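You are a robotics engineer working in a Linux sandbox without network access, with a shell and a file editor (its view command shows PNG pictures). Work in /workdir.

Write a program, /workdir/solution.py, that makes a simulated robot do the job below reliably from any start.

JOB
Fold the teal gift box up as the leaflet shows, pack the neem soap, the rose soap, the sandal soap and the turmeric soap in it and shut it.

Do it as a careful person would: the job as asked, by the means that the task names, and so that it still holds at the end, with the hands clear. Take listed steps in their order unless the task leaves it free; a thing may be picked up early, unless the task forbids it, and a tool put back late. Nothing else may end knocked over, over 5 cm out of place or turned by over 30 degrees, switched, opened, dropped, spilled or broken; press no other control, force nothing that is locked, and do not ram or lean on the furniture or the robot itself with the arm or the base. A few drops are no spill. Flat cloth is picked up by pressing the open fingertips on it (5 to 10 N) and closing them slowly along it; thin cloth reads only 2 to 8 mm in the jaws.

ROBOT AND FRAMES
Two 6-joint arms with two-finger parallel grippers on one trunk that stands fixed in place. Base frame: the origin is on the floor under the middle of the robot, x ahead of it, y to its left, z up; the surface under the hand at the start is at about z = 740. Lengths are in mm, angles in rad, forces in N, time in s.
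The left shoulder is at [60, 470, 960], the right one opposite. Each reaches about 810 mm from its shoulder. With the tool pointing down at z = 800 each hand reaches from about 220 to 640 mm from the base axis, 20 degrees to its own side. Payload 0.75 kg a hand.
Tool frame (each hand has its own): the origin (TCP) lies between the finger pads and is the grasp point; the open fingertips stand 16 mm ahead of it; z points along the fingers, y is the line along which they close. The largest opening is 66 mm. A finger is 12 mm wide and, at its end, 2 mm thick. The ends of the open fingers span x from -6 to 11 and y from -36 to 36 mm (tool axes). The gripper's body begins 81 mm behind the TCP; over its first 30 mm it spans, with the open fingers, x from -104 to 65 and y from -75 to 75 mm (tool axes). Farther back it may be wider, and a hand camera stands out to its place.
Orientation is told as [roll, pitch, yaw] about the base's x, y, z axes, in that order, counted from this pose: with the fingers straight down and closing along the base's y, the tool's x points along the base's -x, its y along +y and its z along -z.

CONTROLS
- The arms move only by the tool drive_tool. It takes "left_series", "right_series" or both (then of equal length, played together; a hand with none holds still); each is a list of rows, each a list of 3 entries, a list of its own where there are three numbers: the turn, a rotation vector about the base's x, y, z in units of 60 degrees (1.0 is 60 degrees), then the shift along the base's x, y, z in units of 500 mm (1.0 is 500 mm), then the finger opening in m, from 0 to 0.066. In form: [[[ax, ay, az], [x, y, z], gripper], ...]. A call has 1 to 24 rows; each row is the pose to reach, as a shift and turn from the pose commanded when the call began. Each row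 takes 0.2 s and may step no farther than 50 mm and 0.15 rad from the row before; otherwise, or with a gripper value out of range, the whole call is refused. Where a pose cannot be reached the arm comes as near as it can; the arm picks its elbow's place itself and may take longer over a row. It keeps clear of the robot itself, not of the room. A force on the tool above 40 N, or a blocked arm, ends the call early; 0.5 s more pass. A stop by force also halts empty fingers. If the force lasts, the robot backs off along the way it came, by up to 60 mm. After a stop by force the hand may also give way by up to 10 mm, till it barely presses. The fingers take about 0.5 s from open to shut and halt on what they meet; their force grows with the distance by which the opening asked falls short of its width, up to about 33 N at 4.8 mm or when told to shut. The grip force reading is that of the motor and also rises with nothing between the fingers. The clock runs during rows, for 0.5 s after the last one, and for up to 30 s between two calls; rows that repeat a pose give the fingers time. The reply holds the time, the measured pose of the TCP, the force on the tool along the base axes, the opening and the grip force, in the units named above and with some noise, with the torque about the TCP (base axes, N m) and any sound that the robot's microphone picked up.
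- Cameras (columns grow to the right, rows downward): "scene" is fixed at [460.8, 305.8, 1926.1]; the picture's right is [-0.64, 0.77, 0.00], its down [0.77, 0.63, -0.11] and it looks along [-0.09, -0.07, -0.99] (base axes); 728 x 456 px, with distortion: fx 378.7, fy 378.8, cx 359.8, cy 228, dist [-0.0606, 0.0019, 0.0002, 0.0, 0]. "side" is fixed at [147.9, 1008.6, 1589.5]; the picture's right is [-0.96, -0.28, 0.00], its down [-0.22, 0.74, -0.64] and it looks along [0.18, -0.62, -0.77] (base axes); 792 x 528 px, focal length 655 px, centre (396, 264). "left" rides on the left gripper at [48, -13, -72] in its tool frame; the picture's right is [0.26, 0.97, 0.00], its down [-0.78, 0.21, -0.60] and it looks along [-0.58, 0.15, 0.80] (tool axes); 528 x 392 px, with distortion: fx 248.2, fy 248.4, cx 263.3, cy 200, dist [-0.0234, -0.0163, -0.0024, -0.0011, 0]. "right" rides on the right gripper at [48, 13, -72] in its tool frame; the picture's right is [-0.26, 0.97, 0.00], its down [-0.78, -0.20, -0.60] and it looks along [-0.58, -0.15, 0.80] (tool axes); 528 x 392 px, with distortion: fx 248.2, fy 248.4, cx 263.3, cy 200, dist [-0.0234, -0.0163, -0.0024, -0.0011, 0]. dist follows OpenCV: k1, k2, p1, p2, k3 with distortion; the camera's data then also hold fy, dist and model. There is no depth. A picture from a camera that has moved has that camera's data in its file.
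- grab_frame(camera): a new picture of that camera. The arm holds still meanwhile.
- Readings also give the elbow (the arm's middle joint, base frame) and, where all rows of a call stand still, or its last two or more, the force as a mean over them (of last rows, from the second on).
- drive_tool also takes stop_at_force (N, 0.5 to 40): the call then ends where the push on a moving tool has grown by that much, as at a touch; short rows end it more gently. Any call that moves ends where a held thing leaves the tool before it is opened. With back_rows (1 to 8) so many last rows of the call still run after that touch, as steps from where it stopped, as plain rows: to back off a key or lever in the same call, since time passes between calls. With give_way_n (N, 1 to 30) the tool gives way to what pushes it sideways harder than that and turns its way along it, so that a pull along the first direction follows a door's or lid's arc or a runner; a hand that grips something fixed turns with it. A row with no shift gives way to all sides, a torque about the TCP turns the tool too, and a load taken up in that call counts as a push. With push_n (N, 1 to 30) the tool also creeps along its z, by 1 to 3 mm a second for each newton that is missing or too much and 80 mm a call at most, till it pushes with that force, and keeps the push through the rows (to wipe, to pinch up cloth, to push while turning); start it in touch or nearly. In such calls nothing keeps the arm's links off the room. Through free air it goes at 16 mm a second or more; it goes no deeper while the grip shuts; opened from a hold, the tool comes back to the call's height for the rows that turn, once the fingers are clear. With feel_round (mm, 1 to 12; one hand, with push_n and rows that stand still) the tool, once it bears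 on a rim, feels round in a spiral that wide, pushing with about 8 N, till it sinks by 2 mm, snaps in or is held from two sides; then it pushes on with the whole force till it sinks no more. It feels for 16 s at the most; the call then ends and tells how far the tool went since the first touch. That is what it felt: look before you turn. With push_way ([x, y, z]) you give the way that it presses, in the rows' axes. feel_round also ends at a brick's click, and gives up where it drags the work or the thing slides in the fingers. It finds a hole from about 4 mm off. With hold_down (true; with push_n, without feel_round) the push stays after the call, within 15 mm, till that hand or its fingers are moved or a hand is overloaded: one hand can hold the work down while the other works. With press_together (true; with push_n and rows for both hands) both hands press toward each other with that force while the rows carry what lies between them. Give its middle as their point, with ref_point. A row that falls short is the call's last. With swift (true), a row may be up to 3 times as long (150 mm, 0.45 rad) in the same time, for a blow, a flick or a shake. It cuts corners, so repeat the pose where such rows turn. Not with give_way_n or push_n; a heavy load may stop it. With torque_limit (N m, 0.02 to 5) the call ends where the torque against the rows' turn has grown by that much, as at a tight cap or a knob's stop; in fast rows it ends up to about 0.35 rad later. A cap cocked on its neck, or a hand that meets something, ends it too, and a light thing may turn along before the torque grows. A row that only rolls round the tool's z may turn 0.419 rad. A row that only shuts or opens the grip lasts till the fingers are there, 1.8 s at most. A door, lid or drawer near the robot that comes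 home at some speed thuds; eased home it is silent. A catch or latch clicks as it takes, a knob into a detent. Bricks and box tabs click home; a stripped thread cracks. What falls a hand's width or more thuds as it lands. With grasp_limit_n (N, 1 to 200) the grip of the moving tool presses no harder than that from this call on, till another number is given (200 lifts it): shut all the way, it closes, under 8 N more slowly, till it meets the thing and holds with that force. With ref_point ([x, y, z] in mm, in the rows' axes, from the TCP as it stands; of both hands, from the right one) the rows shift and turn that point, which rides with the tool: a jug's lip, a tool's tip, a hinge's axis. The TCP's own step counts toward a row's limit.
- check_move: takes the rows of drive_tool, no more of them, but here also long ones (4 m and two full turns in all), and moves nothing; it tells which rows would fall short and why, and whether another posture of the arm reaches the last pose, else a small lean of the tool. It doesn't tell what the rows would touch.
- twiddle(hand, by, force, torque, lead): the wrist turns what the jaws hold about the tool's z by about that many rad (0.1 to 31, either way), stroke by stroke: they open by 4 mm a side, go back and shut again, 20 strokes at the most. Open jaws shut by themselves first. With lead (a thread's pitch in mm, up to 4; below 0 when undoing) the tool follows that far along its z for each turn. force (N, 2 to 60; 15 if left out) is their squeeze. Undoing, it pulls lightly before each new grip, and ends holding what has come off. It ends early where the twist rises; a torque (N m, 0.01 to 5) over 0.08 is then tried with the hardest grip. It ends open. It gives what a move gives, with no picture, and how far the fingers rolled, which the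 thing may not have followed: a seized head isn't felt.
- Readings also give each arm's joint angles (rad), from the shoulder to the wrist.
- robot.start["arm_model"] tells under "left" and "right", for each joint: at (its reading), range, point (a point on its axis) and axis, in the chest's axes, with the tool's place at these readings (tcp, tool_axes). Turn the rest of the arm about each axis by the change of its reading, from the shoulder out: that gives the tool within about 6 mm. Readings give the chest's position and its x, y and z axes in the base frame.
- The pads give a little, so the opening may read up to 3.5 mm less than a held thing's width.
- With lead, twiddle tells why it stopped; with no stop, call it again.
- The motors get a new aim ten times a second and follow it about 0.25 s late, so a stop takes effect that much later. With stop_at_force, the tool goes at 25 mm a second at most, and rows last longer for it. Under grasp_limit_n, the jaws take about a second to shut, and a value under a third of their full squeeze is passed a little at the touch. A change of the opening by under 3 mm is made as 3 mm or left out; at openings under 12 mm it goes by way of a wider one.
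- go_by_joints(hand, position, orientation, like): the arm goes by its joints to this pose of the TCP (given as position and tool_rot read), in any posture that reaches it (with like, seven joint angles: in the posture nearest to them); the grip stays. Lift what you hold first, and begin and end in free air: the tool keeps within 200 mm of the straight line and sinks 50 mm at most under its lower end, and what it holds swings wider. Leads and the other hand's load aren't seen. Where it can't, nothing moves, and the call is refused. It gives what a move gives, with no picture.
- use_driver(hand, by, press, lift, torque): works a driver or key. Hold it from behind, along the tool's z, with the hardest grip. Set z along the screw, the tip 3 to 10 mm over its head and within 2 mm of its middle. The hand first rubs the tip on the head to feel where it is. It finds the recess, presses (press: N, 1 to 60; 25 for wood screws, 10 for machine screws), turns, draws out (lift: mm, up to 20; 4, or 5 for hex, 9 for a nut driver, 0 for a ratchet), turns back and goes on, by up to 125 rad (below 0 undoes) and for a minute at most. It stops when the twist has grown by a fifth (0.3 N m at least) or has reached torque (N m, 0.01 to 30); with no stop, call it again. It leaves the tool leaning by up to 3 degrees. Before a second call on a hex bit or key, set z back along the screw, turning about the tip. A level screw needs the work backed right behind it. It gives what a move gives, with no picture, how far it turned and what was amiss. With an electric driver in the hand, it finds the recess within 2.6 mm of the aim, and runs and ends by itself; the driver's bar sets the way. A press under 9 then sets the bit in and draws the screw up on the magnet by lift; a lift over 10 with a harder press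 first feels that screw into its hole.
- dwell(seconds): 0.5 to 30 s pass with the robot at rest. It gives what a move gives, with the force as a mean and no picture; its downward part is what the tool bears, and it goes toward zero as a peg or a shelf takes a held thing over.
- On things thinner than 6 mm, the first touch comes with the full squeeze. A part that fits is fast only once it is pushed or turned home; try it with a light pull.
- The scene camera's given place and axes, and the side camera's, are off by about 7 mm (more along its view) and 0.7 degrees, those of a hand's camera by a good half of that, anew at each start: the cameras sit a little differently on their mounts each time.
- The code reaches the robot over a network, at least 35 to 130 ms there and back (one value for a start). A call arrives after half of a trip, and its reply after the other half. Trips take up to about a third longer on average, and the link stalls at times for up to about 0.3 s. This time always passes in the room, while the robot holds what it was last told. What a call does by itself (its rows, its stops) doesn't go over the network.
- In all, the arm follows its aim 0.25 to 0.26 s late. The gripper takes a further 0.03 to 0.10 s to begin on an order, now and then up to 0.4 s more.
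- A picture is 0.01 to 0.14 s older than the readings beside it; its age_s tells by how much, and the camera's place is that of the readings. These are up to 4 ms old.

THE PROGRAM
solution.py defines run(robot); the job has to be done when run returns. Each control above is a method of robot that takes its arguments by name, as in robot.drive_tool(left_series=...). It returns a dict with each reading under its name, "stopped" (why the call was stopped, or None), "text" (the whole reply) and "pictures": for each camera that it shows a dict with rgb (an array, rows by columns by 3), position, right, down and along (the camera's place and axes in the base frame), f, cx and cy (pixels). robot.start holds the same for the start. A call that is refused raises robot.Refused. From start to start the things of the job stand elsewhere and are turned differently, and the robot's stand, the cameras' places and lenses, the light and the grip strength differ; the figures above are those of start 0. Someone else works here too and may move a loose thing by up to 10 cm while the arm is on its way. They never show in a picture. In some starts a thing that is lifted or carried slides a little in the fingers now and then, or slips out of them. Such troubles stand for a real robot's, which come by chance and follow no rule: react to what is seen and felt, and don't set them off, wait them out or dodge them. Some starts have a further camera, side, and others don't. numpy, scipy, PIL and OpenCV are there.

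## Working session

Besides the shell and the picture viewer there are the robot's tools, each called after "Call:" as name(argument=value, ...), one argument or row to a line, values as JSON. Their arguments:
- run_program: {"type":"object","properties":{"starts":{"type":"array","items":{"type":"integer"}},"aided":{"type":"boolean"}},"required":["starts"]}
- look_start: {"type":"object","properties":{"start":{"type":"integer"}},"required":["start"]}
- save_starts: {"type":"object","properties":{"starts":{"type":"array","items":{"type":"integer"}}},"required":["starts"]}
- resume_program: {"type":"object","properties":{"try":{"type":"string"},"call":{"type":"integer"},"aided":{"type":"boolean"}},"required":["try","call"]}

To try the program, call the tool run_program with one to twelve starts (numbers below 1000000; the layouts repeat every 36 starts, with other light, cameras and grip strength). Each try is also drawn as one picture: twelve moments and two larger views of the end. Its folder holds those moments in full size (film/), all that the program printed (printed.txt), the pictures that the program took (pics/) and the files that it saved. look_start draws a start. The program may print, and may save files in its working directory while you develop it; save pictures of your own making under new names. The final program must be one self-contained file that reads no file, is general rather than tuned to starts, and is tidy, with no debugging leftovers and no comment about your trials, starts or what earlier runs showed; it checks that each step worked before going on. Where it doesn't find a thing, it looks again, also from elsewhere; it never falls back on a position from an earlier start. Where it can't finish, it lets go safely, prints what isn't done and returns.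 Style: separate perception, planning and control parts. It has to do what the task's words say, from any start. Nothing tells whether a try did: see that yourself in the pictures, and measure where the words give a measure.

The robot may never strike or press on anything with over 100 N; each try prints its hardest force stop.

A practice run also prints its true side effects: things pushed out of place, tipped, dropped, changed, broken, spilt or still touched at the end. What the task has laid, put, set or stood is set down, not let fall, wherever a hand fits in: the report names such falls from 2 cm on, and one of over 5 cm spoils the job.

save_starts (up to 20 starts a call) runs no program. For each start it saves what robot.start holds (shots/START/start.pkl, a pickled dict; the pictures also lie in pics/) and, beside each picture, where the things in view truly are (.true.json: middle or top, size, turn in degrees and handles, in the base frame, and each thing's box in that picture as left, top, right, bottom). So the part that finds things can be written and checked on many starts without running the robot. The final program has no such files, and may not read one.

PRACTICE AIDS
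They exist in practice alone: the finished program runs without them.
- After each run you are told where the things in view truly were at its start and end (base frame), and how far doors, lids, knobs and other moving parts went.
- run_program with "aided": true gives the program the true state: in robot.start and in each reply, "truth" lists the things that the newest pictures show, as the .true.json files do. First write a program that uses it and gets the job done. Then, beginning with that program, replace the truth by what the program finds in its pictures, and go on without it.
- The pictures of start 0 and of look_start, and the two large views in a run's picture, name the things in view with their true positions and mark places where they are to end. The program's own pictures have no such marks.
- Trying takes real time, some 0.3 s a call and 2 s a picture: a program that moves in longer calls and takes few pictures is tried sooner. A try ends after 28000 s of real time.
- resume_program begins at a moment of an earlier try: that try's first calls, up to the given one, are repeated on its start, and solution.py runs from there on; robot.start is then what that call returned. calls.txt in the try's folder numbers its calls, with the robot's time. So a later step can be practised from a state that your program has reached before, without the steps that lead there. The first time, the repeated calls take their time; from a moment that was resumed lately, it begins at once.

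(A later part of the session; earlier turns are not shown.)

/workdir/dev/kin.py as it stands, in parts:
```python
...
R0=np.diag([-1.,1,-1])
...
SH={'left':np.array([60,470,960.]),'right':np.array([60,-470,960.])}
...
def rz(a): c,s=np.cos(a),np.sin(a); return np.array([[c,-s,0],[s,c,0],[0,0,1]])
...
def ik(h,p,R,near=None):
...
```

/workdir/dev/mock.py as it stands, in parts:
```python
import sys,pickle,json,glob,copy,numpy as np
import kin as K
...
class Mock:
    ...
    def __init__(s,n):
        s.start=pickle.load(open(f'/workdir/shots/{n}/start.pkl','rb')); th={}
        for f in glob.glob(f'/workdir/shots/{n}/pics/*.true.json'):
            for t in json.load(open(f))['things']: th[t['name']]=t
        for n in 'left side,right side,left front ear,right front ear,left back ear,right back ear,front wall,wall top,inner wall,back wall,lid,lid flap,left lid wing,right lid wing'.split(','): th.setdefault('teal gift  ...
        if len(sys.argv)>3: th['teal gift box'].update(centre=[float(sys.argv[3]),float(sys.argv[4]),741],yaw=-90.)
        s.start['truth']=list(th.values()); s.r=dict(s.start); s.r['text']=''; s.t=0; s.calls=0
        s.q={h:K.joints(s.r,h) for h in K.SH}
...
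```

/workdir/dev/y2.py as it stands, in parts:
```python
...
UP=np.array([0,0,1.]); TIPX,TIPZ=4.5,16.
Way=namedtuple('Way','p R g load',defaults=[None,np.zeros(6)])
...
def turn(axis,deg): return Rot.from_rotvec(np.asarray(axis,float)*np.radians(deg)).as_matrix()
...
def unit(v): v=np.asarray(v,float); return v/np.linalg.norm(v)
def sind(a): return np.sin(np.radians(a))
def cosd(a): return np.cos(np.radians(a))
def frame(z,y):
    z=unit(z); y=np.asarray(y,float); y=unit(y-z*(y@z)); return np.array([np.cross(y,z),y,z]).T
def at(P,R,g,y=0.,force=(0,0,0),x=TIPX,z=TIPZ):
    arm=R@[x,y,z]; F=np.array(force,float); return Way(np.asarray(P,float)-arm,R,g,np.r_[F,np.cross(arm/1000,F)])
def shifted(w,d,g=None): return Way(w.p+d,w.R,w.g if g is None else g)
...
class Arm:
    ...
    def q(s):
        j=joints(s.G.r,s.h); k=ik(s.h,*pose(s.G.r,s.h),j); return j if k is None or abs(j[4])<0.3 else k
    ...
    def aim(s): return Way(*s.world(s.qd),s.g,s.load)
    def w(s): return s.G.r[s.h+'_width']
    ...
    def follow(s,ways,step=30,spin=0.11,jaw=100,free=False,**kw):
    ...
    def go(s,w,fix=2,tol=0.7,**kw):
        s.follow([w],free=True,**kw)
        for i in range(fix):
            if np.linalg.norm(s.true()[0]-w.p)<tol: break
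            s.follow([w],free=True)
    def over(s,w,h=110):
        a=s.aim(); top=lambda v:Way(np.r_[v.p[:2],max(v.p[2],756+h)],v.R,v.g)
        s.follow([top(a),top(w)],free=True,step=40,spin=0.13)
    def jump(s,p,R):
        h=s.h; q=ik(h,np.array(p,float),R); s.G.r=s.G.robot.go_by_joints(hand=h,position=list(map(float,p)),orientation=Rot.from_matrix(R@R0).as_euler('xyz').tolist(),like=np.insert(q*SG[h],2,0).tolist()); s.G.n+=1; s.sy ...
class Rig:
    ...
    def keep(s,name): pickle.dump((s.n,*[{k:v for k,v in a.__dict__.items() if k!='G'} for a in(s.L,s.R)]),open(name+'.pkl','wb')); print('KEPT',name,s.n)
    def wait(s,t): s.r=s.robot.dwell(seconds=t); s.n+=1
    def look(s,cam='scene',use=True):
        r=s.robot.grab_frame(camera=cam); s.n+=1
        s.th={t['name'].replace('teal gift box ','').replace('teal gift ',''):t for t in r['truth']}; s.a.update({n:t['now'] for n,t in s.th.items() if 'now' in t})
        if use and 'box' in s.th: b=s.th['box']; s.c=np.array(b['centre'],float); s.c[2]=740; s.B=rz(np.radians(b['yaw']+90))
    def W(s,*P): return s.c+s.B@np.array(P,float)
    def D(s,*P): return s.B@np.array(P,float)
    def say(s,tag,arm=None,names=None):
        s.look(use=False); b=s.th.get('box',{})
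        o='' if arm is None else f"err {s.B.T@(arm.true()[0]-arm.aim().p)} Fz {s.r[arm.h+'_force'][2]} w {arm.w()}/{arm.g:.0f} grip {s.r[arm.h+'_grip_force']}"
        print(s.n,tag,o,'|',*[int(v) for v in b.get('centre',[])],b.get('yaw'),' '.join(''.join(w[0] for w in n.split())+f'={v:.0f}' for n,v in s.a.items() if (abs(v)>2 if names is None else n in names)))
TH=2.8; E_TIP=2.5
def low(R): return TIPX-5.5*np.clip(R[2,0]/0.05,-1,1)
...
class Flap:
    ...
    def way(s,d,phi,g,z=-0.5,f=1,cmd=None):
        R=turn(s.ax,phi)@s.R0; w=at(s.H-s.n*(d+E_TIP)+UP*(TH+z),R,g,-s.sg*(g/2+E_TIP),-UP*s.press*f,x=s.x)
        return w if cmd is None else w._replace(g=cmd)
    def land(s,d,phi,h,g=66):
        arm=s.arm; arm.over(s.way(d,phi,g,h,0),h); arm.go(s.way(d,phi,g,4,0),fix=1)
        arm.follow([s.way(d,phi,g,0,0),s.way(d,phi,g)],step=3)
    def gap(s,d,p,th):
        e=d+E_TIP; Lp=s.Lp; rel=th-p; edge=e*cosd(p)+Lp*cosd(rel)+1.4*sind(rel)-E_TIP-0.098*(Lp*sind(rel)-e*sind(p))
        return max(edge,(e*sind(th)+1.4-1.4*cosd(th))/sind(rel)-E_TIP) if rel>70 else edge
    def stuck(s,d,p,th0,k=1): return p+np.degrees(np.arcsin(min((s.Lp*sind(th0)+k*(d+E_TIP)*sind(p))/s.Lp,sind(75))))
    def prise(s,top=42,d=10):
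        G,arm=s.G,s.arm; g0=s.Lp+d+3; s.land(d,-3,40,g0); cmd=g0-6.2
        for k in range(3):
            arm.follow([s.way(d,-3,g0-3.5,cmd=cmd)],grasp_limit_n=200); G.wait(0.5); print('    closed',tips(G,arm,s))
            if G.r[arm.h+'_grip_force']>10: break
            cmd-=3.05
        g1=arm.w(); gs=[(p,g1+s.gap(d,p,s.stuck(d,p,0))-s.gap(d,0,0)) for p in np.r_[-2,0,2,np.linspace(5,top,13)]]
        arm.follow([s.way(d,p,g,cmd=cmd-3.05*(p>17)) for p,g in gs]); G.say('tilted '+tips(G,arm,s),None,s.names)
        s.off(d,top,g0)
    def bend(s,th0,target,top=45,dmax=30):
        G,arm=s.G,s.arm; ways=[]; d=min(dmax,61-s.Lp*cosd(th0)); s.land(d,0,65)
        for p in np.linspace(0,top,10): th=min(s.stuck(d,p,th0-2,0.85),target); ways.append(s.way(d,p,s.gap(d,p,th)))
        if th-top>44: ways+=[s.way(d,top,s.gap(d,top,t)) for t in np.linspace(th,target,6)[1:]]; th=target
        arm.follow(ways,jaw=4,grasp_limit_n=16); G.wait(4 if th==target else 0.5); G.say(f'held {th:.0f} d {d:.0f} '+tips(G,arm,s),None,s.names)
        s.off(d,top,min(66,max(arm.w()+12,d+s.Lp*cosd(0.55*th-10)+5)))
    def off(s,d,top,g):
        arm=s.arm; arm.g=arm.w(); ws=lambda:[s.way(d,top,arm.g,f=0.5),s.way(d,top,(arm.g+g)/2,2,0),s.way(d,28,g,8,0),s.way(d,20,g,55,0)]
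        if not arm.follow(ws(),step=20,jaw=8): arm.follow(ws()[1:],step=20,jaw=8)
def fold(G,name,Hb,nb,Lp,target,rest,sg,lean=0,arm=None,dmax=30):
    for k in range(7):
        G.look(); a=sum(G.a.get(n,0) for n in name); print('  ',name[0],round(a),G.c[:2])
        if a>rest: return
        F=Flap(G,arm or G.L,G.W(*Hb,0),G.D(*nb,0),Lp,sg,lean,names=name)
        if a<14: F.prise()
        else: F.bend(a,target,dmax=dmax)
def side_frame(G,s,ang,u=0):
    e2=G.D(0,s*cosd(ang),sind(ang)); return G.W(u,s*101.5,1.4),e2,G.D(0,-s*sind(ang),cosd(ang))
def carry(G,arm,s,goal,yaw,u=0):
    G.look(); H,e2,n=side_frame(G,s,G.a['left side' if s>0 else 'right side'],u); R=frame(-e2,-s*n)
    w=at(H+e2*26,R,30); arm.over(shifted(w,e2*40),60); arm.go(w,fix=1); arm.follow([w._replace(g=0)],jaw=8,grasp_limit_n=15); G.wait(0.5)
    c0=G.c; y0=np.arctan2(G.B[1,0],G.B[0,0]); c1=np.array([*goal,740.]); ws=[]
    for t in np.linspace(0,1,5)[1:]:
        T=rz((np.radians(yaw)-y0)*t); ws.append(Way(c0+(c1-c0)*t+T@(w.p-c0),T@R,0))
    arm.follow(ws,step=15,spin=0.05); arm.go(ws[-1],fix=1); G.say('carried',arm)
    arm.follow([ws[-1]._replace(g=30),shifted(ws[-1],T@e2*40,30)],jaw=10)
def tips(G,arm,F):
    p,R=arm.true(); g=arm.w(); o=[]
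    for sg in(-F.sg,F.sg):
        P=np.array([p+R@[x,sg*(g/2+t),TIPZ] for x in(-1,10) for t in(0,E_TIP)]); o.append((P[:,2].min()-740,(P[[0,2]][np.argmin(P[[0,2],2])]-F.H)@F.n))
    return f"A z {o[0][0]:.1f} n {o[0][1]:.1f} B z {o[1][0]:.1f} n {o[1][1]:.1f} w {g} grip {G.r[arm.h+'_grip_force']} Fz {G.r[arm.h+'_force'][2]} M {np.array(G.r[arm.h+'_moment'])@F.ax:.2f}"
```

Call:
resume_program(
  try="020_start9",
  call=45,
  aided=true,
)

```text
start 9: the program ran to its end; ended at 170 s after 74 calls; force stops 0; side effects: none; picture: runs/029_start9/film.png
truly, at the start (base frame, mm): teal gift box middle [342.0, 49.0, 741.0], turned -95.0 degrees; neem soap middle [480.0, -239.0, 754.0], turned -100.0 degrees; teal gift box inside top [344.0, 49.0, 743.0], turned -95.0 degrees; rose soap middle [399.0, -220.0, 754.0], turned -105.0 degrees; sandal soap middle [457.0, -340.0, 754.0], turned -107.0 degrees; turmeric soap middle [375.0, -321.0, 754.0], turned -101.0 degrees; teal gift box back wall middle [433.0, 41.0, 741.0], turned to 0.0 degrees (shut 90.0, open 0.0); guest soap tray middle [428.0, -280.0, 747.0], turned 167.0 degrees; teal gift box right side middle [331.0, -76.0, 741.0], turned to 0.0 degrees (shut 90.0, open 0.0); teal gift box front wall middle [252.0, 56.0, 741.0], turned to -0.0 degrees (shut 90.0, open 0.0); teal gift box right back ear middle [421.0, -84.0, 741.0], turned to 0.0 degrees (shut 90.0, open 0.0); teal gift box wall top middle [224.0, 59.0, 741.0], turned to -0.0 degrees (shut 90.0, open 0.0); teal gift box right front ear middle [239.0, -68.0, 741.0], turned to -0.0 degrees (shut 90.0, open 0.0); teal gift box left side middle [353.0, 174.0, 741.0], turned to -0.0 degrees (shut 90.0, open 0.0); teal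 gift box inner wall middle [198.0, 61.0, 741.0], turned to 0.0 degrees (shut 90.0, open 0.0); teal gift box lid middle [518.0, 34.0, 741.0], turned to 0.0 degrees (shut 90.0, open 0.0)
truly, at the end (base frame, mm): teal gift box middle [411.0, 188.0, 742.0], turned -98.0 degrees; neem soap middle [480.0, -239.0, 754.0], turned -100.0 degrees; teal gift box inside top [413.0, 188.0, 743.0], turned -98.0 degrees; rose soap middle [399.0, -220.0, 754.0], turned -105.0 degrees; sandal soap middle [457.0, -340.0, 754.0], turned -107.0 degrees; turmeric soap middle [375.0, -321.0, 754.0], turned -101.0 degrees; teal gift box left front ear middle [335.0, 311.0, 764.0], turned to -1.1 degrees (shut 90.0, open 0.0); teal gift box left side middle [427.0, 298.0, 764.0], turned to 67.9 degrees (shut 90.0, open 0.0); teal gift box front wall middle [321.0, 201.0, 742.0], turned to 0.1 degrees (shut 90.0, open 0.0); teal gift box wall top middle [294.0, 204.0, 742.0], turned to -0.0 degrees (shut 90.0, open 0.0); teal gift box inner wall middle [268.0, 208.0, 742.0], turned to -0.0 degrees (shut 90.0, open 0.0); teal gift box left back ear middle [516.0, 286.0, 763.0], turned to -1.2 degrees (shut 90.0, open 0.0); guest soap tray middle [428.0, -280.0, 747.0], turned 167.0 degrees; teal gift box right front ear middle [305.0, 93.0, 764.0], turned to 0.1 degrees (shut 90.0, open 0.0); teal gift box back wall middle [501.0, 176.0, 742.0], turned to -0.0 degrees (shut 90.0, open 0.0); teal gift box right side middle [396.0, 81.0, 765.0], turned to 72.8 degrees (shut 90.0, open 0.0)
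truly, parts that move: teal gift box back wall turns from 90 (shut) to 0 (open) degrees: 0 at the start, 0 to 0.1 on the way, -0 at the end; teal gift box right side turns from 90 (shut) to 0 (open) degrees: 0 at the start, 0 to 126.6 on the way, 72.8 at the end; teal gift box front wall turns from 90 (shut) to 0 (open) degrees: -0 at the start, -0 to 0.2 on the way, 0.1 at the end; teal gift box right back ear turns from 90 (shut) to 0 (open) degrees: 0 at the start, 0 to 0.2 on the way, 0.2 at the end; teal gift box wall top turns from 90 (shut) to 0 (open) degrees: -0 at the start, -0 to -0 on the way, -0 at the end; teal gift box right front ear turns from 90 (shut) to 0 (open) degrees: -0 at the start, -0 to 0.1 on the way, 0.1 at the end; teal gift box left side turns from 90 (shut) to 0 (open) degrees: -0 at the start, -0 to 68.5 on the way, 67.9 at the end; teal gift box inner wall turns from 90 (shut) to 0 (open) degrees: 0 at the start, 0 to 0 on the way, -0 at the end
   right side 0 [400. 122.]
    closed A z 1.6 n -9.2 B z -1.2 n 49.3 w 58.5 grip 13.2 Fz 16.7 M -0.99
10 tilted A z 1.3 n -9.8 B z 36.0 n 28.0 w 50.2 grip 0.1 Fz 10.2 M -0.16  | 400 125 742 -90.0 rs=3
   right side 3 [400. 126.]
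    closed A z 1.9 n -8.4 B z -0.9 n 49.4 w 57.8 grip 9.6 Fz 12.7 M -0.73
    closed A z 1.9 n -5.7 B z -0.6 n 47.8 w 53.6 grip 5.2 Fz 14.1 M -0.63
    closed A z 1.9 n -5.6 B z -0.5 n 47.5 w 53.2 grip 12.4 Fz 13.3 M -0.73
24 tilted A z 1.3 n -9.0 B z 31.5 n 24.0 w 43.7 grip 0.1 Fz 10.1 M -0.12  | 401 135 742 -92.0 rs=4
   right side 4 [401. 137.]
    closed A z 1.9 n -5.1 B z -0.5 n 49.1 w 54.3 grip 0.2 Fz 12.1 M -0.70
    closed A z 1.9 n -5.0 B z -0.1 n 48.6 w 53.6 grip 8.3 Fz 11.0 M -0.41
    closed A z 1.8 n -3.1 B z 0.0 n 47.0 w 50.2 grip 4.2 Fz 10.7 M -0.12
  !! 37 stopped in row 13 (left hand): the held thing left the tool; the commanded pose is now the measured one []
38 tilted A z 1.7 n -7.3 B z 24.1 n 29.6 w 42.6 grip 0.0 Fz 0.8 M -0.09  | 402 148 742 -94.0 rs=4
   right side 5 [403. 150.]
    closed A z 2.1 n -10.7 B z -0.6 n 47.1 w 57.8 grip 8.4 Fz 12.8 M -0.78
    closed A z 2.1 n -8.3 B z -0.3 n 45.2 w 53.6 grip 6.2 Fz 12.3 M -0.54
    closed A z 2.0 n -6.2 B z -0.2 n 44.0 w 50.2 grip 4.0 Fz 12.4 M -0.56
52 tilted A z 2.4 n -10.7 B z 33.3 n 22.8 w 44.5 grip 6.8 Fz 22.1 M -0.44  | 406 160 742 -96.0 rs=49
   right side 21 [406. 162.]
61 held 78 d 16 A z 1.8 n -15.3 B z 36.5 n 18.3 w 47.1 grip 0.1 Fz 23.5 M -0.01  | 411 176 742 -99.0 rs=33
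   right side 33 [411. 178.]
70 held 132 d 21 A z 1.6 n -19.7 B z 14.6 n -8.3 w 16.0 grip 0.0 Fz 24.0 M -0.05  | 411 180 741 -99.0 rs=127
   right side 73 [411. 188.]
74 end  | 411 188 742 -98.0 ls=68 rs=73
KEPT sides 74
```

```bash
cd /workdir/dev; cat > e18.py <<'E'
def test(G,L,tag,name,Hb,nb,Lp,sg,d,S,press,phis=(4,8,10,12,14,16,18,20,24,28)):
    G.look(); F=Flap(G,L,G.W(*Hb,0),G.D(*nb,0),Lp,sg,0,press=press,names=name); g0=min(66,Lp+d+3); A=lambda:sum(G.a.get(n,0) for n in name); a0=A()
    F.land(d,-3,60,g0)
    L.follow([F.way(d,-3,g0-4,cmd=20)],grasp_limit_n=6); G.wait(0.5); print(tag,a0,tips(G,L,F)); log=[]
    L.follow([F.way(d,1,L.w(),cmd=20)],spin=0.03); L.follow([F.way(d,1,L.w(),cmd=20)]*3,grasp_limit_n=S); print('   ',tips(G,L,F))
    for phi in phis:
        L.follow([F.way(d,phi,L.w(),cmd=20)],spin=0.03); G.look(use=False)
        log.append(f"{phi}:{A():.0f}/{L.w()}/{G.r['left_grip_force']:.0f}/{G.r['left_force'][2]:.0f}")
        if A()<phi: break
    print('   ',*log); F.off(d,phi,66); G.say('off')
def run(robot):
    G=Rig(robot); L=G.L; L.jump([360,100,900],R0)
    test(G,L,'S20 P28',['right side'],(-35,-101.5),(0,-1),48.2,-1,13,20,28)
    test(G,L,'wing S11 P17',['left lid wing'],(188,97.2),(0,1),40.3,1,15,11,17)
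    test(G,L,'IW S18 P24',['inner wall','wall top'],(-118,0),(-1,0),49,1,12,18,24)
E
cat kin.py y2.py e18.py > ../solution.py; python3 mock.py 9 30 400 122 | tail -12
```

```text
S20 P28 30.0 A z -21.1 n 0.5 B z -22.8 n 20.4 w 20.0 grip 0.0 Fz -0.5 M 0.04
    A z -20.3 n -24.8 B z -20.8 n -4.8 w 20.0 grip 0.0 Fz -0.5 M 0.04
    4:30/20.0/0/-0 8:30/20.0/0/-0 10:30/20.0/0/-0 12:30/20.0/0/-0 14:30/20.0/0/-0 16:30/20.0/0/-0 18:30/20.0/0/-0 20:30/20.0/0/-0 24:30/20.0/0/-0 28:30/20.0/0/-0
32 off  | 400 122 741 -90.0 bw=30 rs=30 fw=30 rbe=30 wt=30 rfe=30 ls=30 iw=30 l=30 lfe=30 lbe=30 lf=30 llw=30 rlw=30
wing S11 P17 30.0 A z -23.6 n 11.2 B z -23.8 n 31.2 w 20.0 grip 0.0 Fz -0.5 M -0.04
    A z -22.0 n -8.8 B z -21.0 n 11.2 w 20.0 grip 0.0 Fz -0.5 M -0.04Traceback (most recent call last):
  File "/workdir/dev/mock.py", line 35, in <module>
    import runpy,os; os.chdir('/tmp'); m=Mock(int(sys.argv[1])); runpy.run_path('/workdir/solution.py')['run'](m); print('mock ok',m.calls,'calls',round(m.t),'s')
                                                                 ~~~~~~~~~~~~~~~~~~~~~~~~~~~~~~~~~~~~~~~~~~~~~^^^
  File "/workdir/solution.py", line 201, in run
    test(G,L,'wing S11 P17',['left lid wing'],(188,97.2),(0,1),40.3,1,15,11,17)
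    ~~~~^^^^^^^^^^^^^^^^^^^^^^^^^^^^^^^^^^^^^^^^^^^^^^^^^^^^^^^^^^^^^^^^^^^^^^^
  File "/workdir/solution.py", line 194, in test
    L.follow([F.way(d,phi,L.w(),cmd=20)],spin=0.03); G.look(use=False)
    ~~~~~~~~^^^^^^^^^^^^^^^^^^^^^^^^^^^^^^^^^^^^^^^
  File "/workdir/solution.py", line 91, in follow
    for q,fr,g,load in s.rows(ways,step,spin,jaw):
                       ~~~~~~^^^^^^^^^^^^^^^^^^^^
  File "/workdir/solution.py", line 82, in rows
    assert margin(qn)>0.02,(s.h,b.p,qn)
           ^^^^^^^^^^^^^^^
AssertionError: ('left', array([592.5, 213.1, 759.1]), array([-0.5,  1.2,  0.5,  0.1,  1.4, -0.5]))
```

```bash
cd /workdir/dev; sed -i "/'wing S11/d" e18.py; cat kin.py y2.py e18.py > ../solution.py; python3 mock.py 9 30 400 122 | grep -c CLEAR;  python3 mock.py 9 30 400 122 | tail -1
```

```text
9
mock ok 36 calls 43 s
```

Call:
resume_program(
  try="020_start9",
  call=45,
  aided=true,
)

```text
start 9: the program ran to its end; ended at 113 s after 46 calls; force stops 2, the hardest at 45 N; side effects: none; picture: runs/030_start9/film.png
truly, at the start (base frame, mm): teal gift box middle [342.0, 49.0, 741.0], turned -95.0 degrees; neem soap middle [480.0, -239.0, 754.0], turned -100.0 degrees; teal gift box inside top [344.0, 49.0, 743.0], turned -95.0 degrees; rose soap middle [399.0, -220.0, 754.0], turned -105.0 degrees; sandal soap middle [457.0, -340.0, 754.0], turned -107.0 degrees; turmeric soap middle [375.0, -321.0, 754.0], turned -101.0 degrees; teal gift box back wall middle [433.0, 41.0, 741.0], turned to 0.0 degrees (shut 90.0, open 0.0); guest soap tray middle [428.0, -280.0, 747.0], turned 167.0 degrees; teal gift box right side middle [331.0, -76.0, 741.0], turned to 0.0 degrees (shut 90.0, open 0.0); teal gift box front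 wall middle [252.0, 56.0, 741.0], turned to -0.0 degrees (shut 90.0, open 0.0); teal gift box right back ear middle [421.0, -84.0, 741.0], turned to 0.0 degrees (shut 90.0, open 0.0); teal gift box wall top middle [224.0, 59.0, 741.0], turned to -0.0 degrees (shut 90.0, open 0.0); teal gift box right front ear middle [239.0, -68.0, 741.0], turned to -0.0 degrees (shut 90.0, open 0.0); teal gift box left side middle [353.0, 174.0, 741.0], turned to -0.0 degrees (shut 90.0, open 0.0); teal gift box inner wall middle [198.0, 61.0, 741.0], turned to 0.0 degrees (shut 90.0, open 0.0); teal gift box lid middle [518.0, 34.0, 741.0], turned to 0.0 degrees (shut 90.0, open 0.0)
truly, at the end (base frame, mm): teal gift box middle [408.0, 131.0, 742.0], turned -91.0 degrees; neem soap middle [480.0, -239.0, 754.0], turned -100.0 degrees; teal gift box inside top [410.0, 131.0, 743.0], turned -91.0 degrees; rose soap middle [399.0, -220.0, 754.0], turned -105.0 degrees; sandal soap middle [457.0, -340.0, 754.0], turned -107.0 degrees; turmeric soap middle [375.0, -321.0, 754.0], turned -101.0 degrees; teal gift box inner wall middle [263.0, 133.0, 744.0], turned to 4.8 degrees (shut 90.0, open 0.0); teal gift box wall top middle [290.0, 133.0, 742.0], turned to 0.8 degrees (shut 90.0, open 0.0); teal gift box front wall middle [317.0, 132.0, 742.0], turned to -0.1 degrees (shut 90.0, open 0.0); teal gift box left front ear middle [318.0, 243.0, 764.0], turned to -1.2 degrees (shut 90.0, open 0.0); teal gift box right front ear middle [314.0, 7.0, 742.0], turned to 0.1 degrees (shut 90.0, open 0.0); teal gift box left side middle [410.0, 241.0, 764.0], turned to 68.4 degrees (shut 90.0, open 0.0); teal gift box right side middle [406.0, 5.0, 742.0], turned to 1.0 degrees (shut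 90.0, open 0.0); teal gift box back wall middle [499.0, 130.0, 742.0], turned to 0.0 degrees (shut 90.0, open 0.0); guest soap tray middle [428.0, -280.0, 747.0], turned 167.0 degrees; teal gift box left back ear middle [500.0, 240.0, 764.0], turned to -1.3 degrees (shut 90.0, open 0.0)
truly, parts that move: teal gift box back wall turns from 90 (shut) to 0 (open) degrees: 0 at the start, 0 to 0 on the way, 0 at the end; teal gift box right side turns from 90 (shut) to 0 (open) degrees: 0 at the start, 0 to 5.7 on the way, 1 at the end; teal gift box front wall turns from 90 (shut) to 0 (open) degrees: -0 at the start, -0.1 to 0.1 on the way, -0.1 at the end; teal gift box right back ear turns from 90 (shut) to 0 (open) degrees: 0 at the start, 0 to 0.2 on the way, 0.2 at the end; teal gift box wall top turns from 90 (shut) to 0 (open) degrees: -0 at the start, -0 to 13.2 on the way, 0.8 at the end; teal gift box right front ear turns from 90 (shut) to 0 (open) degrees: -0 at the start, -0 to 0.1 on the way, 0.1 at the end; teal gift box left side turns from 90 (shut) to 0 (open) degrees: -0 at the start, -0 to 68.5 on the way, 68.4 at the end; teal gift box inner wall turns from 90 (shut) to 0 (open) degrees: 0 at the start, 0 to 22.4 on the way, 4.8 at the end
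  !! 6 stopped in row 6 (left hand): the force on the tool passed its limit at 41 N (the readings are from after the stop); the commanded pose is now the measured one []
S20 P28 0.1 A z 1.6 n -9.5 B z -0.5 n 47.5 w 57.0 grip 4.1 Fz 13.1 M -0.70
    A z 1.7 n -2.2 B z 2.2 n 27.4 w 29.6 grip 1.9 Fz 19.7 M -0.57
    4:1/20.1/0/12
14 off  | 399 133 742 -91.0 ls=68
CLEAR left [260.3 139.9 760.5] -2 64
CLEAR left [260.3 139.9 760.5] -2 64
CLEAR left [260.3 139.9 758.5] -2 62
CLEAR left [260.3 139.9 756.5] -2 60
CLEAR left [260.3 139.9 756.3] -2 60
CLEAR left [260.3 139.9 756.2] -2 60
CLEAR left [260.3 139.9 756.1] -2 60
CLEAR left [260.3 139.9 756. ] -2 60
  !! 19 None ["left hand out of reach, approached as far as the arm can: row 6 (row 6: the arm would meet the robot's body; short by 3.0 mm and 0.0 rad)"]
CLEAR left [262.3 139.9 756.1] 0 61
IW S18 P24 0.0 A z 2.1 n -13.8 B z -1.0 n 47.8 w 61.6 grip 7.3 Fz 29.0 M -0.74
CLEAR left [262.4 139.9 756.8] 2 63
    A z 2.3 n -13.5 B z 3.7 n 47.7 w 61.2 grip 15.9 Fz 24.7 M -0.89
    4:9/61.2/16/24 8:14/60.8/16/26 10:16/60.4/15/24 12:18/56.2/10/25 14:20/55.9/16/28 16:22/55.5/15/27 18:25/55.1/16/28 20:27/55.1/15/29 24:29/48.3/10/29 28:32/47.9/16/29
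  !! 44 stopped in row 2 (left hand): the force on the tool passed its limit at 45 N (the readings are from after the stop); the commanded pose is now the measured one []
46 off  | 408 131 742 -91.0 iw=5 ls=68
```

```bash
cd /workdir/dev; python3 - <<'E'
s=open('y2.py').read()
a=s.index('    def prise('); b=s.index('    def bend(')
new='''    def prise(s,th0,top=27,d=8):
        G,arm=s.G,s.arm; g0=s.Lp+d+3; p0=-3 if th0<2.5 else 0; s.land(d,p0,60,g0); cmd=g0-6.8
        arm.follow([s.way(d,p0,g0-3.5,cmd=cmd)],grasp_limit_n=200); G.wait(0.5); print('    closed',tips(G,arm,s))
        g1=arm.w(); gs=[(p,g1+s.gap(d,p,s.stuck(d,p,0))-s.gap(d,0,0)) for p in np.r_[p0+1,p0+2.5,np.linspace(5,top,9)]]
        arm.follow([s.way(d,p,g,cmd=cmd) for p,g in gs]); G.say('tilted '+tips(G,arm,s),None,s.names)
        s.off(d,top,g0)
'''
s=s[:a]+new+s[b:]
s=s.replace("if a<14: F.prise()","if a<9: F.prise(a)").replace("s.way(d,28,g,8,0),s.way(d,20,g,55,0)","s.way(d,min(top,28),g,8,0),s.way(d,20,g,55,0)")
s+='''
def hold(G,arm,u,v,dirv=None,tilt=30,press=15):
    P=G.W(u,v,TH); dirv=unit(np.r_[(P-SH[arm.h])[:2],0]) if dirv is None else unit(G.D(*dirv,0))
    R=frame(dirv*sind(tilt)-UP*cosd(tilt),np.cross(UP,dirv)); w=lambda z,f=0:at(P+UP*z,R,0,0,-UP*press*f,x=low(R))
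    arm.over(w(70),70); arm.follow([w(6),w(0)],step=20); arm.follow([w(-0.5,1)],step=3)
def unhold(arm):
    a=arm.aim(); arm.follow([shifted(a,UP*3),shifted(a,UP*80)])
def ear(G,arm,s,k,rad=33,dip=20,g=15,lean=0):
    sn='left' if s>0 else 'right'; name=f"{sn} {'back' if k>0 else 'front'} ear"; G.look()
    H,e2,n=side_frame(G,s,G.a[sn+' side'],63 if k>0 else -63.5); t0=G.D(k,0,0); R=turn(G.D(0,-1,0),lean)@frame(-(e2+UP),G.D(0,1,0)); lv=H+e2*(46.5-dip); ws=[]
    for a in np.linspace(-14,135,13):
        t=cosd(a)*t0+sind(a)*n; o=sind(a)*t0-cosd(a)*n
        ws.append(at(lv+t*rad+o*(1.4+10.5*abs(sind(a))+4.75*abs(cosd(a))),R,66,-s*37,x=2.5))
    end=lambda g,gg:at(lv-t0*rad+n*(gg/2-1.4),R,g,x=2.5)
    arm.over(shifted(ws[0],UP*45),60); arm.go(ws[0],fix=1); arm.follow(ws[1:8]); G.say('mid',arm); arm.follow(ws[8:]); G.say('round',arm)
    arm.follow([end(g,g)],jaw=7,grasp_limit_n=15); G.wait(4); G.say('squeezed',arm)
    w=end(66,40); arm.follow([shifted(w,UP*5),shifted(w,UP*55)],jaw=12); G.say('ear done')
'''
open('y2.py','w').write(s)
E
cat > e19.py <<'E'
def run(robot):
    G=Rig(robot); G.L.jump([360,100,900],R0)
    fold(G,['right side'],(-35,-101.5),(0,-1),48.2,132,62,-1)
    carry(G,G.L,1,(405,105),0)
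    G.L.over(Way(np.array([330,330,900.]),R0,66)); G.look(); G.keep('sides')
    G.R.jump([380,-100,900],rz(0.8)@R0); hold(G,G.R,0,-55)
    ear(G,G.L,1,-1); ear(G,G.L,1,1); unhold(G.R); G.R.over(Way(np.array([350,-150,900.]),R0,66))
    hold(G,G.L,0,55); ear(G,G.R,-1,-1,lean=10); ear(G,G.R,-1,1,lean=20); unhold(G.L); G.say('end'); G.keep('ears')
E
cat kin.py y2.py e19.py > ../solution.py; python3 mock.py 9 70 405 105 | cut -c1-100 | tail -32
```

```text
   right side 70 [405. 105.]
12 carried err [-6.   6.1 -9.6] Fz -0.5 w 0.0/0 grip 0.0 | 405 105 741 -90.0 bw=70 rs=70 fw=70 rbe=7
KEPT sides 15
24 mid err [ 4.3 -3.3  3.8] Fz -0.5 w 66.0/66 grip 0.0 | 405 105 741 -90.0 bw=70 rs=70 fw=70 rbe=70 
26 round err [ 6.1 -1.6  4.7] Fz -0.5 w 66.0/66 grip 0.0 | 405 105 741 -90.0 bw=70 rs=70 fw=70 rbe=7
29 squeezed err [ 6.3 -1.6  5.5] Fz -0.5 w 15.0/15 grip 0.0 | 405 105 741 -90.0 bw=70 rs=70 fw=70 rb
31 ear done  | 405 105 741 -90.0 bw=70 rs=70 fw=70 rbe=70 wt=70 rfe=70 ls=70 iw=70 l=70 lfe=70 lbe=7
37 mid err [ 4.8 -1.8 16.2] Fz -0.5 w 66.0/66 grip 0.0 | 405 105 741 -90.0 bw=70 rs=70 fw=70 rbe=70 
39 round err [ 4.1 -2.3 14.3] Fz -0.5 w 66.0/66 grip 0.0 | 405 105 741 -90.0 bw=70 rs=70 fw=70 rbe=7
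42 squeezed err [ 3.9 -2.4 13.7] Fz -0.5 w 15.0/15 grip 0.0 | 405 105 741 -90.0 bw=70 rs=70 fw=70 rb
44 ear done  | 405 105 741 -90.0 bw=70 rs=70 fw=70 rbe=70 wt=70 rfe=70 ls=70 iw=70 l=70 lfe=70 lbe=7
55 mid err [2.1 4.2 5.6] Fz -0.3 w 66.0/66 grip 0.0 | 405 105 741 -90.0 bw=70 rs=70 fw=70 rbe=70 wt=
57 round err [2.4 4.  6.7] Fz -0.3 w 66.0/66 grip 0.0 | 405 105 741 -90.0 bw=70 rs=70 fw=70 rbe=70 w
60 squeezed err [2.5 4.  7.7] Fz -0.3 w 15.0/15 grip 0.0 | 405 105 741 -90.0 bw=70 rs=70 fw=70 rbe=7
62 ear done  | 405 105 741 -90.0 bw=70 rs=70 fw=70 rbe=70 wt=70 rfe=70 ls=70 iw=70 l=70 lfe=70 lbe=7
68 mid err [ 5.2  5.2 23.5] Fz -0.3 w 66.0/66 grip 0.0 | 405 105 741 -90.0 bw=70 rs=70 fw=70 rbe=70 
70 round err [ 3.   3.6 19.7] Fz -0.3 w 66.0/66 grip 0.0 | 405 105 741 -90.0 bw=70 rs=70 fw=70 rbe=7
73 squeezed err [ 2.8  3.8 19.4] Fz -0.3 w 15.0/15 grip 0.0 | 405 105 741 -90.0 bw=70 rs=70 fw=70 rb
75 ear done  | 405 105 741 -90.0 bw=70 rs=70 fw=70 rbe=70 wt=70 rfe=70 ls=70 iw=70 l=70 lfe=70 lbe=7
77 end  | 405 105 741 -90.0 bw=70 rs=70 fw=70 rbe=70 wt=70 rfe=70 ls=70 iw=70 l=70 lfe=70 lbe=70 lf=
KEPT ears 77
mock ok 45 calls 83 s
```

Call:
resume_program(
  try="020_start9",
  call=45,
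  aided=true,
)

```text
start 9: the program ran to its end; ended at 241 s after 134 calls; force stops 2, the hardest at 40 N; side effects: gift box right side is still touched; picture: runs/031_start9/film.png
truly, at the start (base frame, mm): teal gift box middle [342.0, 49.0, 741.0], turned -95.0 degrees; neem soap middle [480.0, -239.0, 754.0], turned -100.0 degrees; teal gift box inside top [344.0, 49.0, 743.0], turned -95.0 degrees; rose soap middle [399.0, -220.0, 754.0], turned -105.0 degrees; sandal soap middle [457.0, -340.0, 754.0], turned -107.0 degrees; turmeric soap middle [375.0, -321.0, 754.0], turned -101.0 degrees; teal gift box back wall middle [433.0, 41.0, 741.0], turned to 0.0 degrees (shut 90.0, open 0.0); guest soap tray middle [428.0, -280.0, 747.0], turned 167.0 degrees; teal gift box right side middle [331.0, -76.0, 741.0], turned to 0.0 degrees (shut 90.0, open 0.0); teal gift box front wall middle [252.0, 56.0, 741.0], turned to -0.0 degrees (shut 90.0, open 0.0); teal gift box right back ear middle [421.0, -84.0, 741.0], turned to 0.0 degrees (shut 90.0, open 0.0); teal gift box wall top middle [224.0, 59.0, 741.0], turned to -0.0 degrees (shut 90.0, open 0.0); teal gift box right front ear middle [239.0, -68.0, 741.0], turned to -0.0 degrees (shut 90.0, open 0.0); teal gift box left side middle [353.0, 174.0, 741.0], turned to -0.0 degrees (shut 90.0, open 0.0); teal gift box inner wall middle [198.0, 61.0, 741.0], turned to 0.0 degrees (shut 90.0, open 0.0); teal gift box lid middle [518.0, 34.0, 741.0], turned to 0.0 degrees (shut 90.0, open 0.0)
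truly, at the end (base frame, mm): teal gift box middle [395.0, 144.0, 742.0], turned -86.0 degrees; neem soap middle [480.0, -239.0, 754.0], turned -100.0 degrees; teal gift box inside top [396.0, 144.0, 743.0], turned -86.0 degrees; rose soap middle [399.0, -220.0, 754.0], turned -105.0 degrees; sandal soap middle [457.0, -340.0, 754.0], turned -107.0 degrees; turmeric soap middle [375.0, -321.0, 754.0], turned -101.0 degrees; teal gift box right side middle [401.0, 41.0, 766.0], turned to 87.6 degrees (shut 90.0, open 0.0); teal gift box right back ear middle [492.0, 47.0, 765.0], turned to -0.8 degrees (shut 90.0, open 0.0); teal gift box back wall middle [485.0, 150.0, 742.0], turned to 0.0 degrees (shut 90.0, open 0.0); teal gift box right front ear middle [309.0, 35.0, 765.0], turned to -0.5 degrees (shut 90.0, open 0.0); teal gift box left side middle [388.0, 252.0, 765.0], turned to 72.8 degrees (shut 90.0, open 0.0); teal gift box right lid wing middle [581.0, 41.0, 742.0], turned to 0.1 degrees (shut 90.0, open 0.0); teal gift box left back ear middle [478.0, 258.0, 764.0], turned to 0.4 degrees (shut 90.0, open 0.0); teal gift box front wall middle [304.0, 138.0, 742.0], turned to -0.0 degrees (shut 90.0, open 0.0); teal gift box left front ear middle [295.0, 246.0, 765.0], turned to 0.4 degrees (shut 90.0, open 0.0); teal gift box wall top middle [277.0, 136.0, 742.0], turned to 0.3 degrees (shut 90.0, open 0.0)
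truly, parts that move: teal gift box back wall turns from 90 (shut) to 0 (open) degrees: 0 at the start, -2.1 to 1.2 on the way, 0 at the end; teal gift box right side turns from 90 (shut) to 0 (open) degrees: 0 at the start, 0 to 135.3 on the way, 87.6 at the end; teal gift box front wall turns from 90 (shut) to 0 (open) degrees: -0 at the start, -4.1 to 0.6 on the way, -0 at the end; teal gift box right back ear turns from 90 (shut) to 0 (open) degrees: 0 at the start, -1.8 to 8.3 on the way, -0.8 at the end; teal gift box wall top turns from 90 (shut) to 0 (open) degrees: -0 at the start, -0 to 1 on the way, 0.3 at the end; teal gift box right front ear turns from 90 (shut) to 0 (open) degrees: -0 at the start, -1.8 to 11.1 on the way, -0.5 at the end; teal gift box left side turns from 90 (shut) to 0 (open) degrees: -0 at the start, -0 to 117.5 on the way, 72.8 at the end; teal gift box inner wall turns from 90 (shut) to 0 (open) degrees: 0 at the start, 0 to 2 on the way, 0.9 at the end
ight side 1 [400. 126.]
    closed A z 1.6 n -7.0 B z -0.8 n 48.8 w 55.9 grip 9.7 Fz 13.4 M -0.81
20 tilted A z 1.4 n -7.0 B z 25.4 n 38.9 w 51.3 grip 0.1 Fz 12.3 M -0.31  | 400 126 741 -90.0 rs=7
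   right side 7 [400. 127.]
    closed A z 1.9 n -6.2 B z 2.7 n 48.5 w 54.7 grip 7.9 Fz 11.1 M -0.64
30 tilted A z 1.3 n -7.9 B z 25.3 n 37.6 w 50.9 grip 0.1 Fz 11.8 M -0.32  | 401 129 742 -91.0 rs=10
   right side 10 [401. 130.]
39 held 65 d 14 A z 1.6 n -16.9 B z 39.0 n 19.9 w 51.3 grip 0.1 Fz 20.0 M -0.23  | 402 134 741 -92.0 rs=18
   right side 18 [402. 134.]
48 held 74 d 15 A z 1.2 n -17.1 B z 38.1 n 18.8 w 50.2 grip 0.1 Fz 24.1 M -0.35  | 402 136 741 -93.0 rs=76
   right side 38 [399. 138.]
57 held 132 d 23 A z 1.6 n -24.9 B z 15.6 n -12.3 w 17.5 grip 0.0 Fz 20.6 M 0.13  | 399 138 741 -92.0 rs=135
   right side 78 [399. 142.]
68 carried err [-0.4 -0.5 -0.2] Fz 5.5 w 2.3/0 grip 17.0 | 408 106 742 -89.0 ls=68 rs=78
KEPT sides 71
81 mid err [-4.2  0.9 -3. ] Fz 6.1 w 65.4/66 grip 0.1 | 409 109 742 -89.0 ls=103 rs=78 lfe=12
83 round err [-1.4 -0.1 -0.8] Fz 3.9 w 65.7/66 grip 0.1 | 413 107 741 -91.0 ls=117 rs=78
86 squeezed err [ 2.3  0.2 -0.7] Fz 4.4 w 14.8/15 grip 0.1 | 413 107 741 -91.0 ls=100 rs=78
88 ear done  | 413 107 741 -91.0 ls=70 rs=78
94 mid err [ -1.6   8.2 -12. ] Fz -7.3 w 65.4/66 grip 0.1 | 413 107 741 -91.0 ls=104 rs=78 lbe=7
96 round err [ 7.5 14.6 -8. ] Fz -5.8 w 64.6/66 grip 0.0 | 405 110 742 -87.0 ls=112 rs=78 lbe=6
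99 squeezed err [-0.6  6.6 -8.2] Fz -3.4 w 14.8/15 grip 0.1 | 399 111 741 -84.0 ls=115 rs=78
101 ear done  | 400 110 741 -84.0 ls=73 rs=78
112 mid err [-5.8 -1.8 -0.1] Fz 4.4 w 64.6/66 grip 0.1 | 399 111 743 -84.0 fw=-4 ls=73 rs=116 rfe=11
114 round err [-0.8  1.7  5.9] Fz 3.7 w 65.4/66 grip 0.1 | 399 111 741 -84.0 ls=73 rs=126
117 squeezed err [-0.2  1.4  4.5] Fz 3.4 w 14.8/15 grip 0.1 | 399 111 741 -84.0 ls=73 rs=112
119 ear done  | 399 111 741 -84.0 ls=73 rs=78
125 mid err [  8.9 -12.5   1.9] Fz -2.9 w 65.4/66 grip 0.1 | 399 111 742 -84.0 ls=73 rs=106 rbe=8
127 round err [ 15.1 -14.3   1.3] Fz -4.0 w 65.4/66 grip 0.1 | 397 110 742 -85.0 ls=73 rs=114 bw=-2 rbe=7
130 squeezed err [ 4.6 -5.2 -0.3] Fz -4.2 w 14.4/15 grip 0.1 | 396 111 742 -86.0 ls=73 rs=108 rbe=5
  !! 131 stopped in row 3 (left hand): the force on the tool passed its limit at 40 N (the readings are from after the stop); the commanded pose is now the measured one []
132 ear done  | 396 111 741 -86.0 ls=73 rs=132
134 end  | 395 144 742 -86.0 ls=73 rs=88
KEPT ears 134
```

```bash
cd /workdir; sed -n '112,120p' runs/031_start9/calls.txt | cut -c1-150; ls runs/031_start9 runs/031_start9/film
```

```text
112 156.2 s drive_tool
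113 156.3 s grab_frame
114 158.5 s drive_tool
115 160.3 s drive_tool
116 160.3 s grab_frame
117 162.0 s go_by_joints
118 163.8 s drive_tool
119 165.4 s drive_tool
120 166.3 s drive_tool
runs/031_start9:
calls.txt
ears.pkl
film
film.png
pics
printed.txt
sides.pkl
solution.py

runs/031_start9/film:
00_67s.png
01_79s.png
02_94s.png
03_114s.png
04_127s.png
05_147s.png
06_166s.png
07_182s.png
08_196s.png
09_215s.png
10_231s.png
11_241s.png
```

View /workdir/runs/031_start9/film.png

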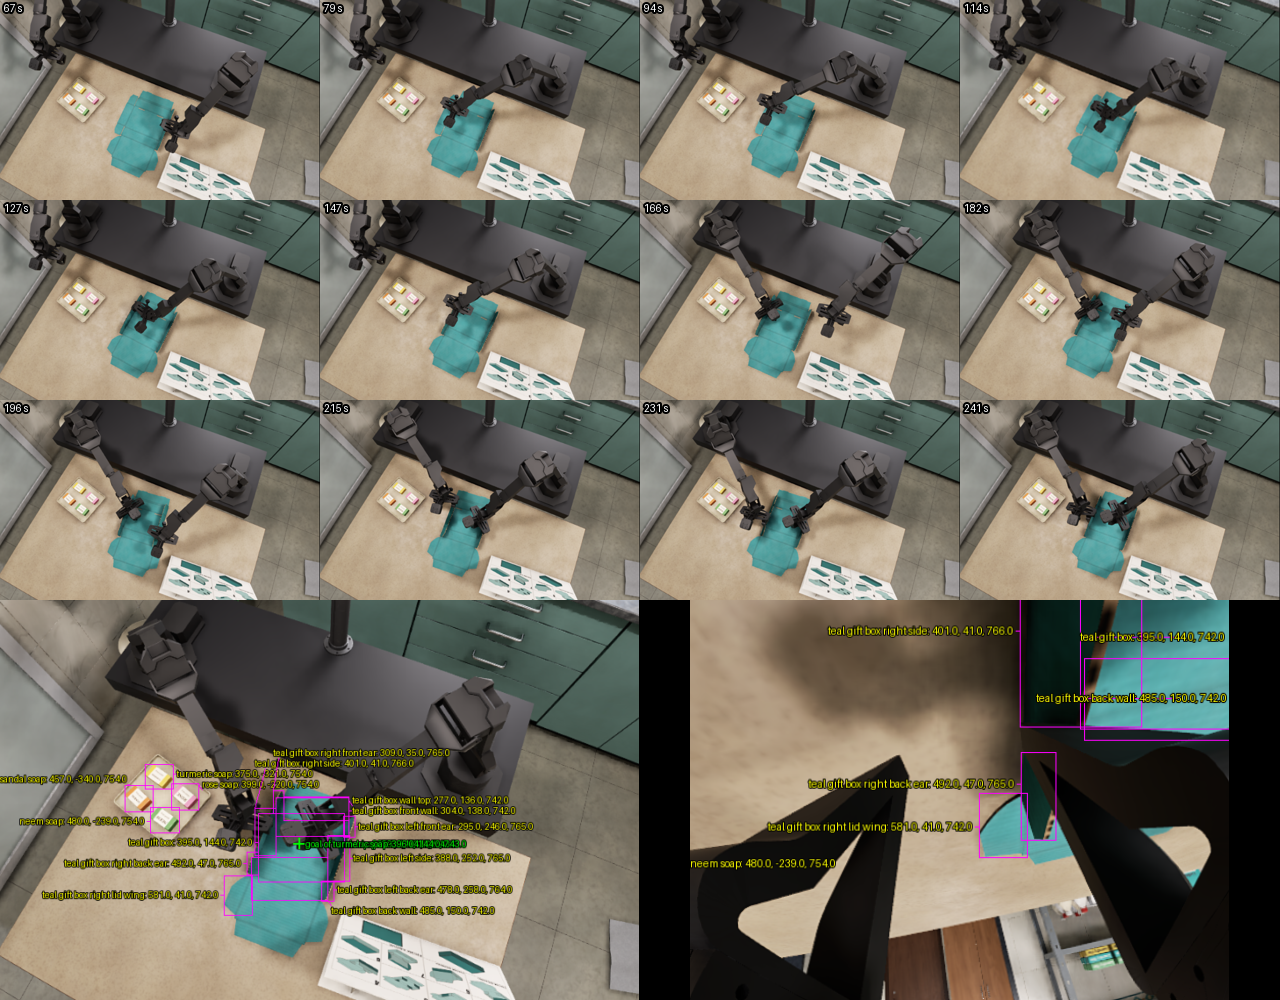

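```bash
cd /workdir/dev; python3 - <<'E'
s=open('y2.py').read()
a=s.index('def ear(')
s=s[:a]+'''def pinch_side(G,arm,s,u=0,press=8):
    G.look(); H,e2,n=side_frame(G,s,G.a['left side' if s>0 else 'right side'],u); R=frame(-e2,-s*n)
    w=at(H+e2*26,R,30); arm.over(shifted(w,e2*45),70); arm.go(w,fix=1); arm.follow([w._replace(g=0),at(H+e2*26,R,0,force=-UP*press)],jaw=8,grasp_limit_n=22); G.wait(0.3)
    return w,e2
def let_go(arm,w,e2): arm.follow([w._replace(g=24),shifted(w,e2*50,24)],jaw=12)
def ear(G,arm,s,k,rad=38,dip=22,top=152,back=90):
    sn='left' if s>0 else 'right'; name=f"{sn} {'back' if k>0 else 'front'} ear"; G.look()
    H,e2,n=side_frame(G,s,G.a[sn+' side'],63 if k>0 else -63.5); t0=G.D(k,0,0); lv=H+e2*(46.5-dip)
    def way(a,g):
        t=cosd(a)*t0+sind(a)*n; return at(lv+t*rad,frame(-e2,np.cross(e2,t)),g,x=2.5)
    w=way(G.a[name],30); q=ik(arm.h,w.p+e2*70,w.R)
    if abs(q[5]-arm.qd[5])>2.2: a=arm.aim(); arm.follow([Way(np.r_[a.p[:2],880],a.R,30)]); arm.jump(w.p+e2*110,w.R)
    arm.over(shifted(w,e2*45),70); arm.go(w,fix=1); arm.follow([w._replace(g=0)],jaw=8,grasp_limit_n=25); G.wait(0.3); G.say('pinched',arm)
    arm.follow([way(a,0) for a in np.linspace(G.a[name],90,12)[1:]],spin=0.145); G.say('mid',arm)
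    arm.follow([way(a,0) for a in np.linspace(90,top,9)[1:]],spin=0.145); G.wait(3); G.say('top',arm)
    arm.follow([way(a,0) for a in np.linspace(top,back,9)[1:]],spin=0.145); let_go(arm,way(back,0),e2); G.say('ear done')
'''
open('y2.py','w').write(s)
E
cat > e20.py <<'E'
def run(robot):
    G=Rig(robot,'031_start9/sides')
    G.R.jump([380,-100,900],R0); h=pinch_side(G,G.R,-1)
    ear(G,G.L,1,-1); ear(G,G.L,1,1); let_go(G.R,*h); G.L.follow([shifted(G.L.aim(),UP*40)]); G.L.jump([400,260,900],R0); G.look(); G.keep('left')
    h=pinch_side(G,G.L,1); ear(G,G.R,-1,-1); ear(G,G.R,-1,1); let_go(G.L,*h); G.say('end'); G.keep('ears')
E
cat kin.py y2.py e20.py > ../solution.py; sed -i "s/th\['teal gift box '+n\]\['now'\]=float(sys.argv\[2\]) if len(sys.argv)>2 else 0./th['teal gift box '+n]['now']=float(os.environ.get(n.replace(' ','_'),sys.argv[2])) if len(sys.argv)>2 else 0./; s/^import sys,pickle/import os,sys,pickle/" mock.py; left_side=70 right_side=78 python3 mock.py 9 0 408 106 | cut -c1-100 | tail -12
```

```text
Traceback (most recent call last):
  File "/workdir/dev/mock.py", line 35, in <module>
    import runpy,os; os.chdir('/tmp'); m=Mock(int(sys.argv[1])); runpy.run_path('/workdir/solution.py')['run'](m); print('mock ok',m.calls,'calls',round(m.t),'s')
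                                                                 ~~~~~~~~~~~~~~~~~~~~~~~~~~~~~~~~~~~~~~~~~~~~~^^^
  File "/workdir/solution.py", line 211, in run
    ear(G,G.L,1,-1); ear(G,G.L,1,1); let_go(G.R,*h); G.L.follow([shifted(G.L.aim(),UP*40)]); G.L.jump([400,260,900],R0); G.look(); G.keep('left')
    ~~~^^^^^^^^^^^^
  File "/workdir/solution.py", line 204, in ear
    arm.over(shifted(w,e2*45),70); arm.go(w,fix=1); arm.follow([w._replace(g=0)],jaw=8,grasp_limit_n=25); G.wait(0.3); G.say('pinched',arm)
                                   ~~~~~~^^^^^^^^^
  File "/workdir/solution.py", line 106, in go
    s.follow([w],free=True,**kw)
    ~~~~~~~~^^^^^^^^^^^^^^^^^^^^
  File "/workdir/solution.py", line 91, in follow
    for q,fr,g,load in s.rows(ways,step,spin,jaw):
                       ~~~~~~^^^^^^^^^^^^^^^^^^^^
  File "/workdir/solution.py", line 82, in rows
    assert margin(qn)>0.02,(s.h,b.p,qn)
           ^^^^^^^^^^^^^^^
AssertionError: ('left', array([304. , 221.4, 779.5]), array([-0.6,  0.2,  2.3, -0.6,  0.5,  3.1]))
```

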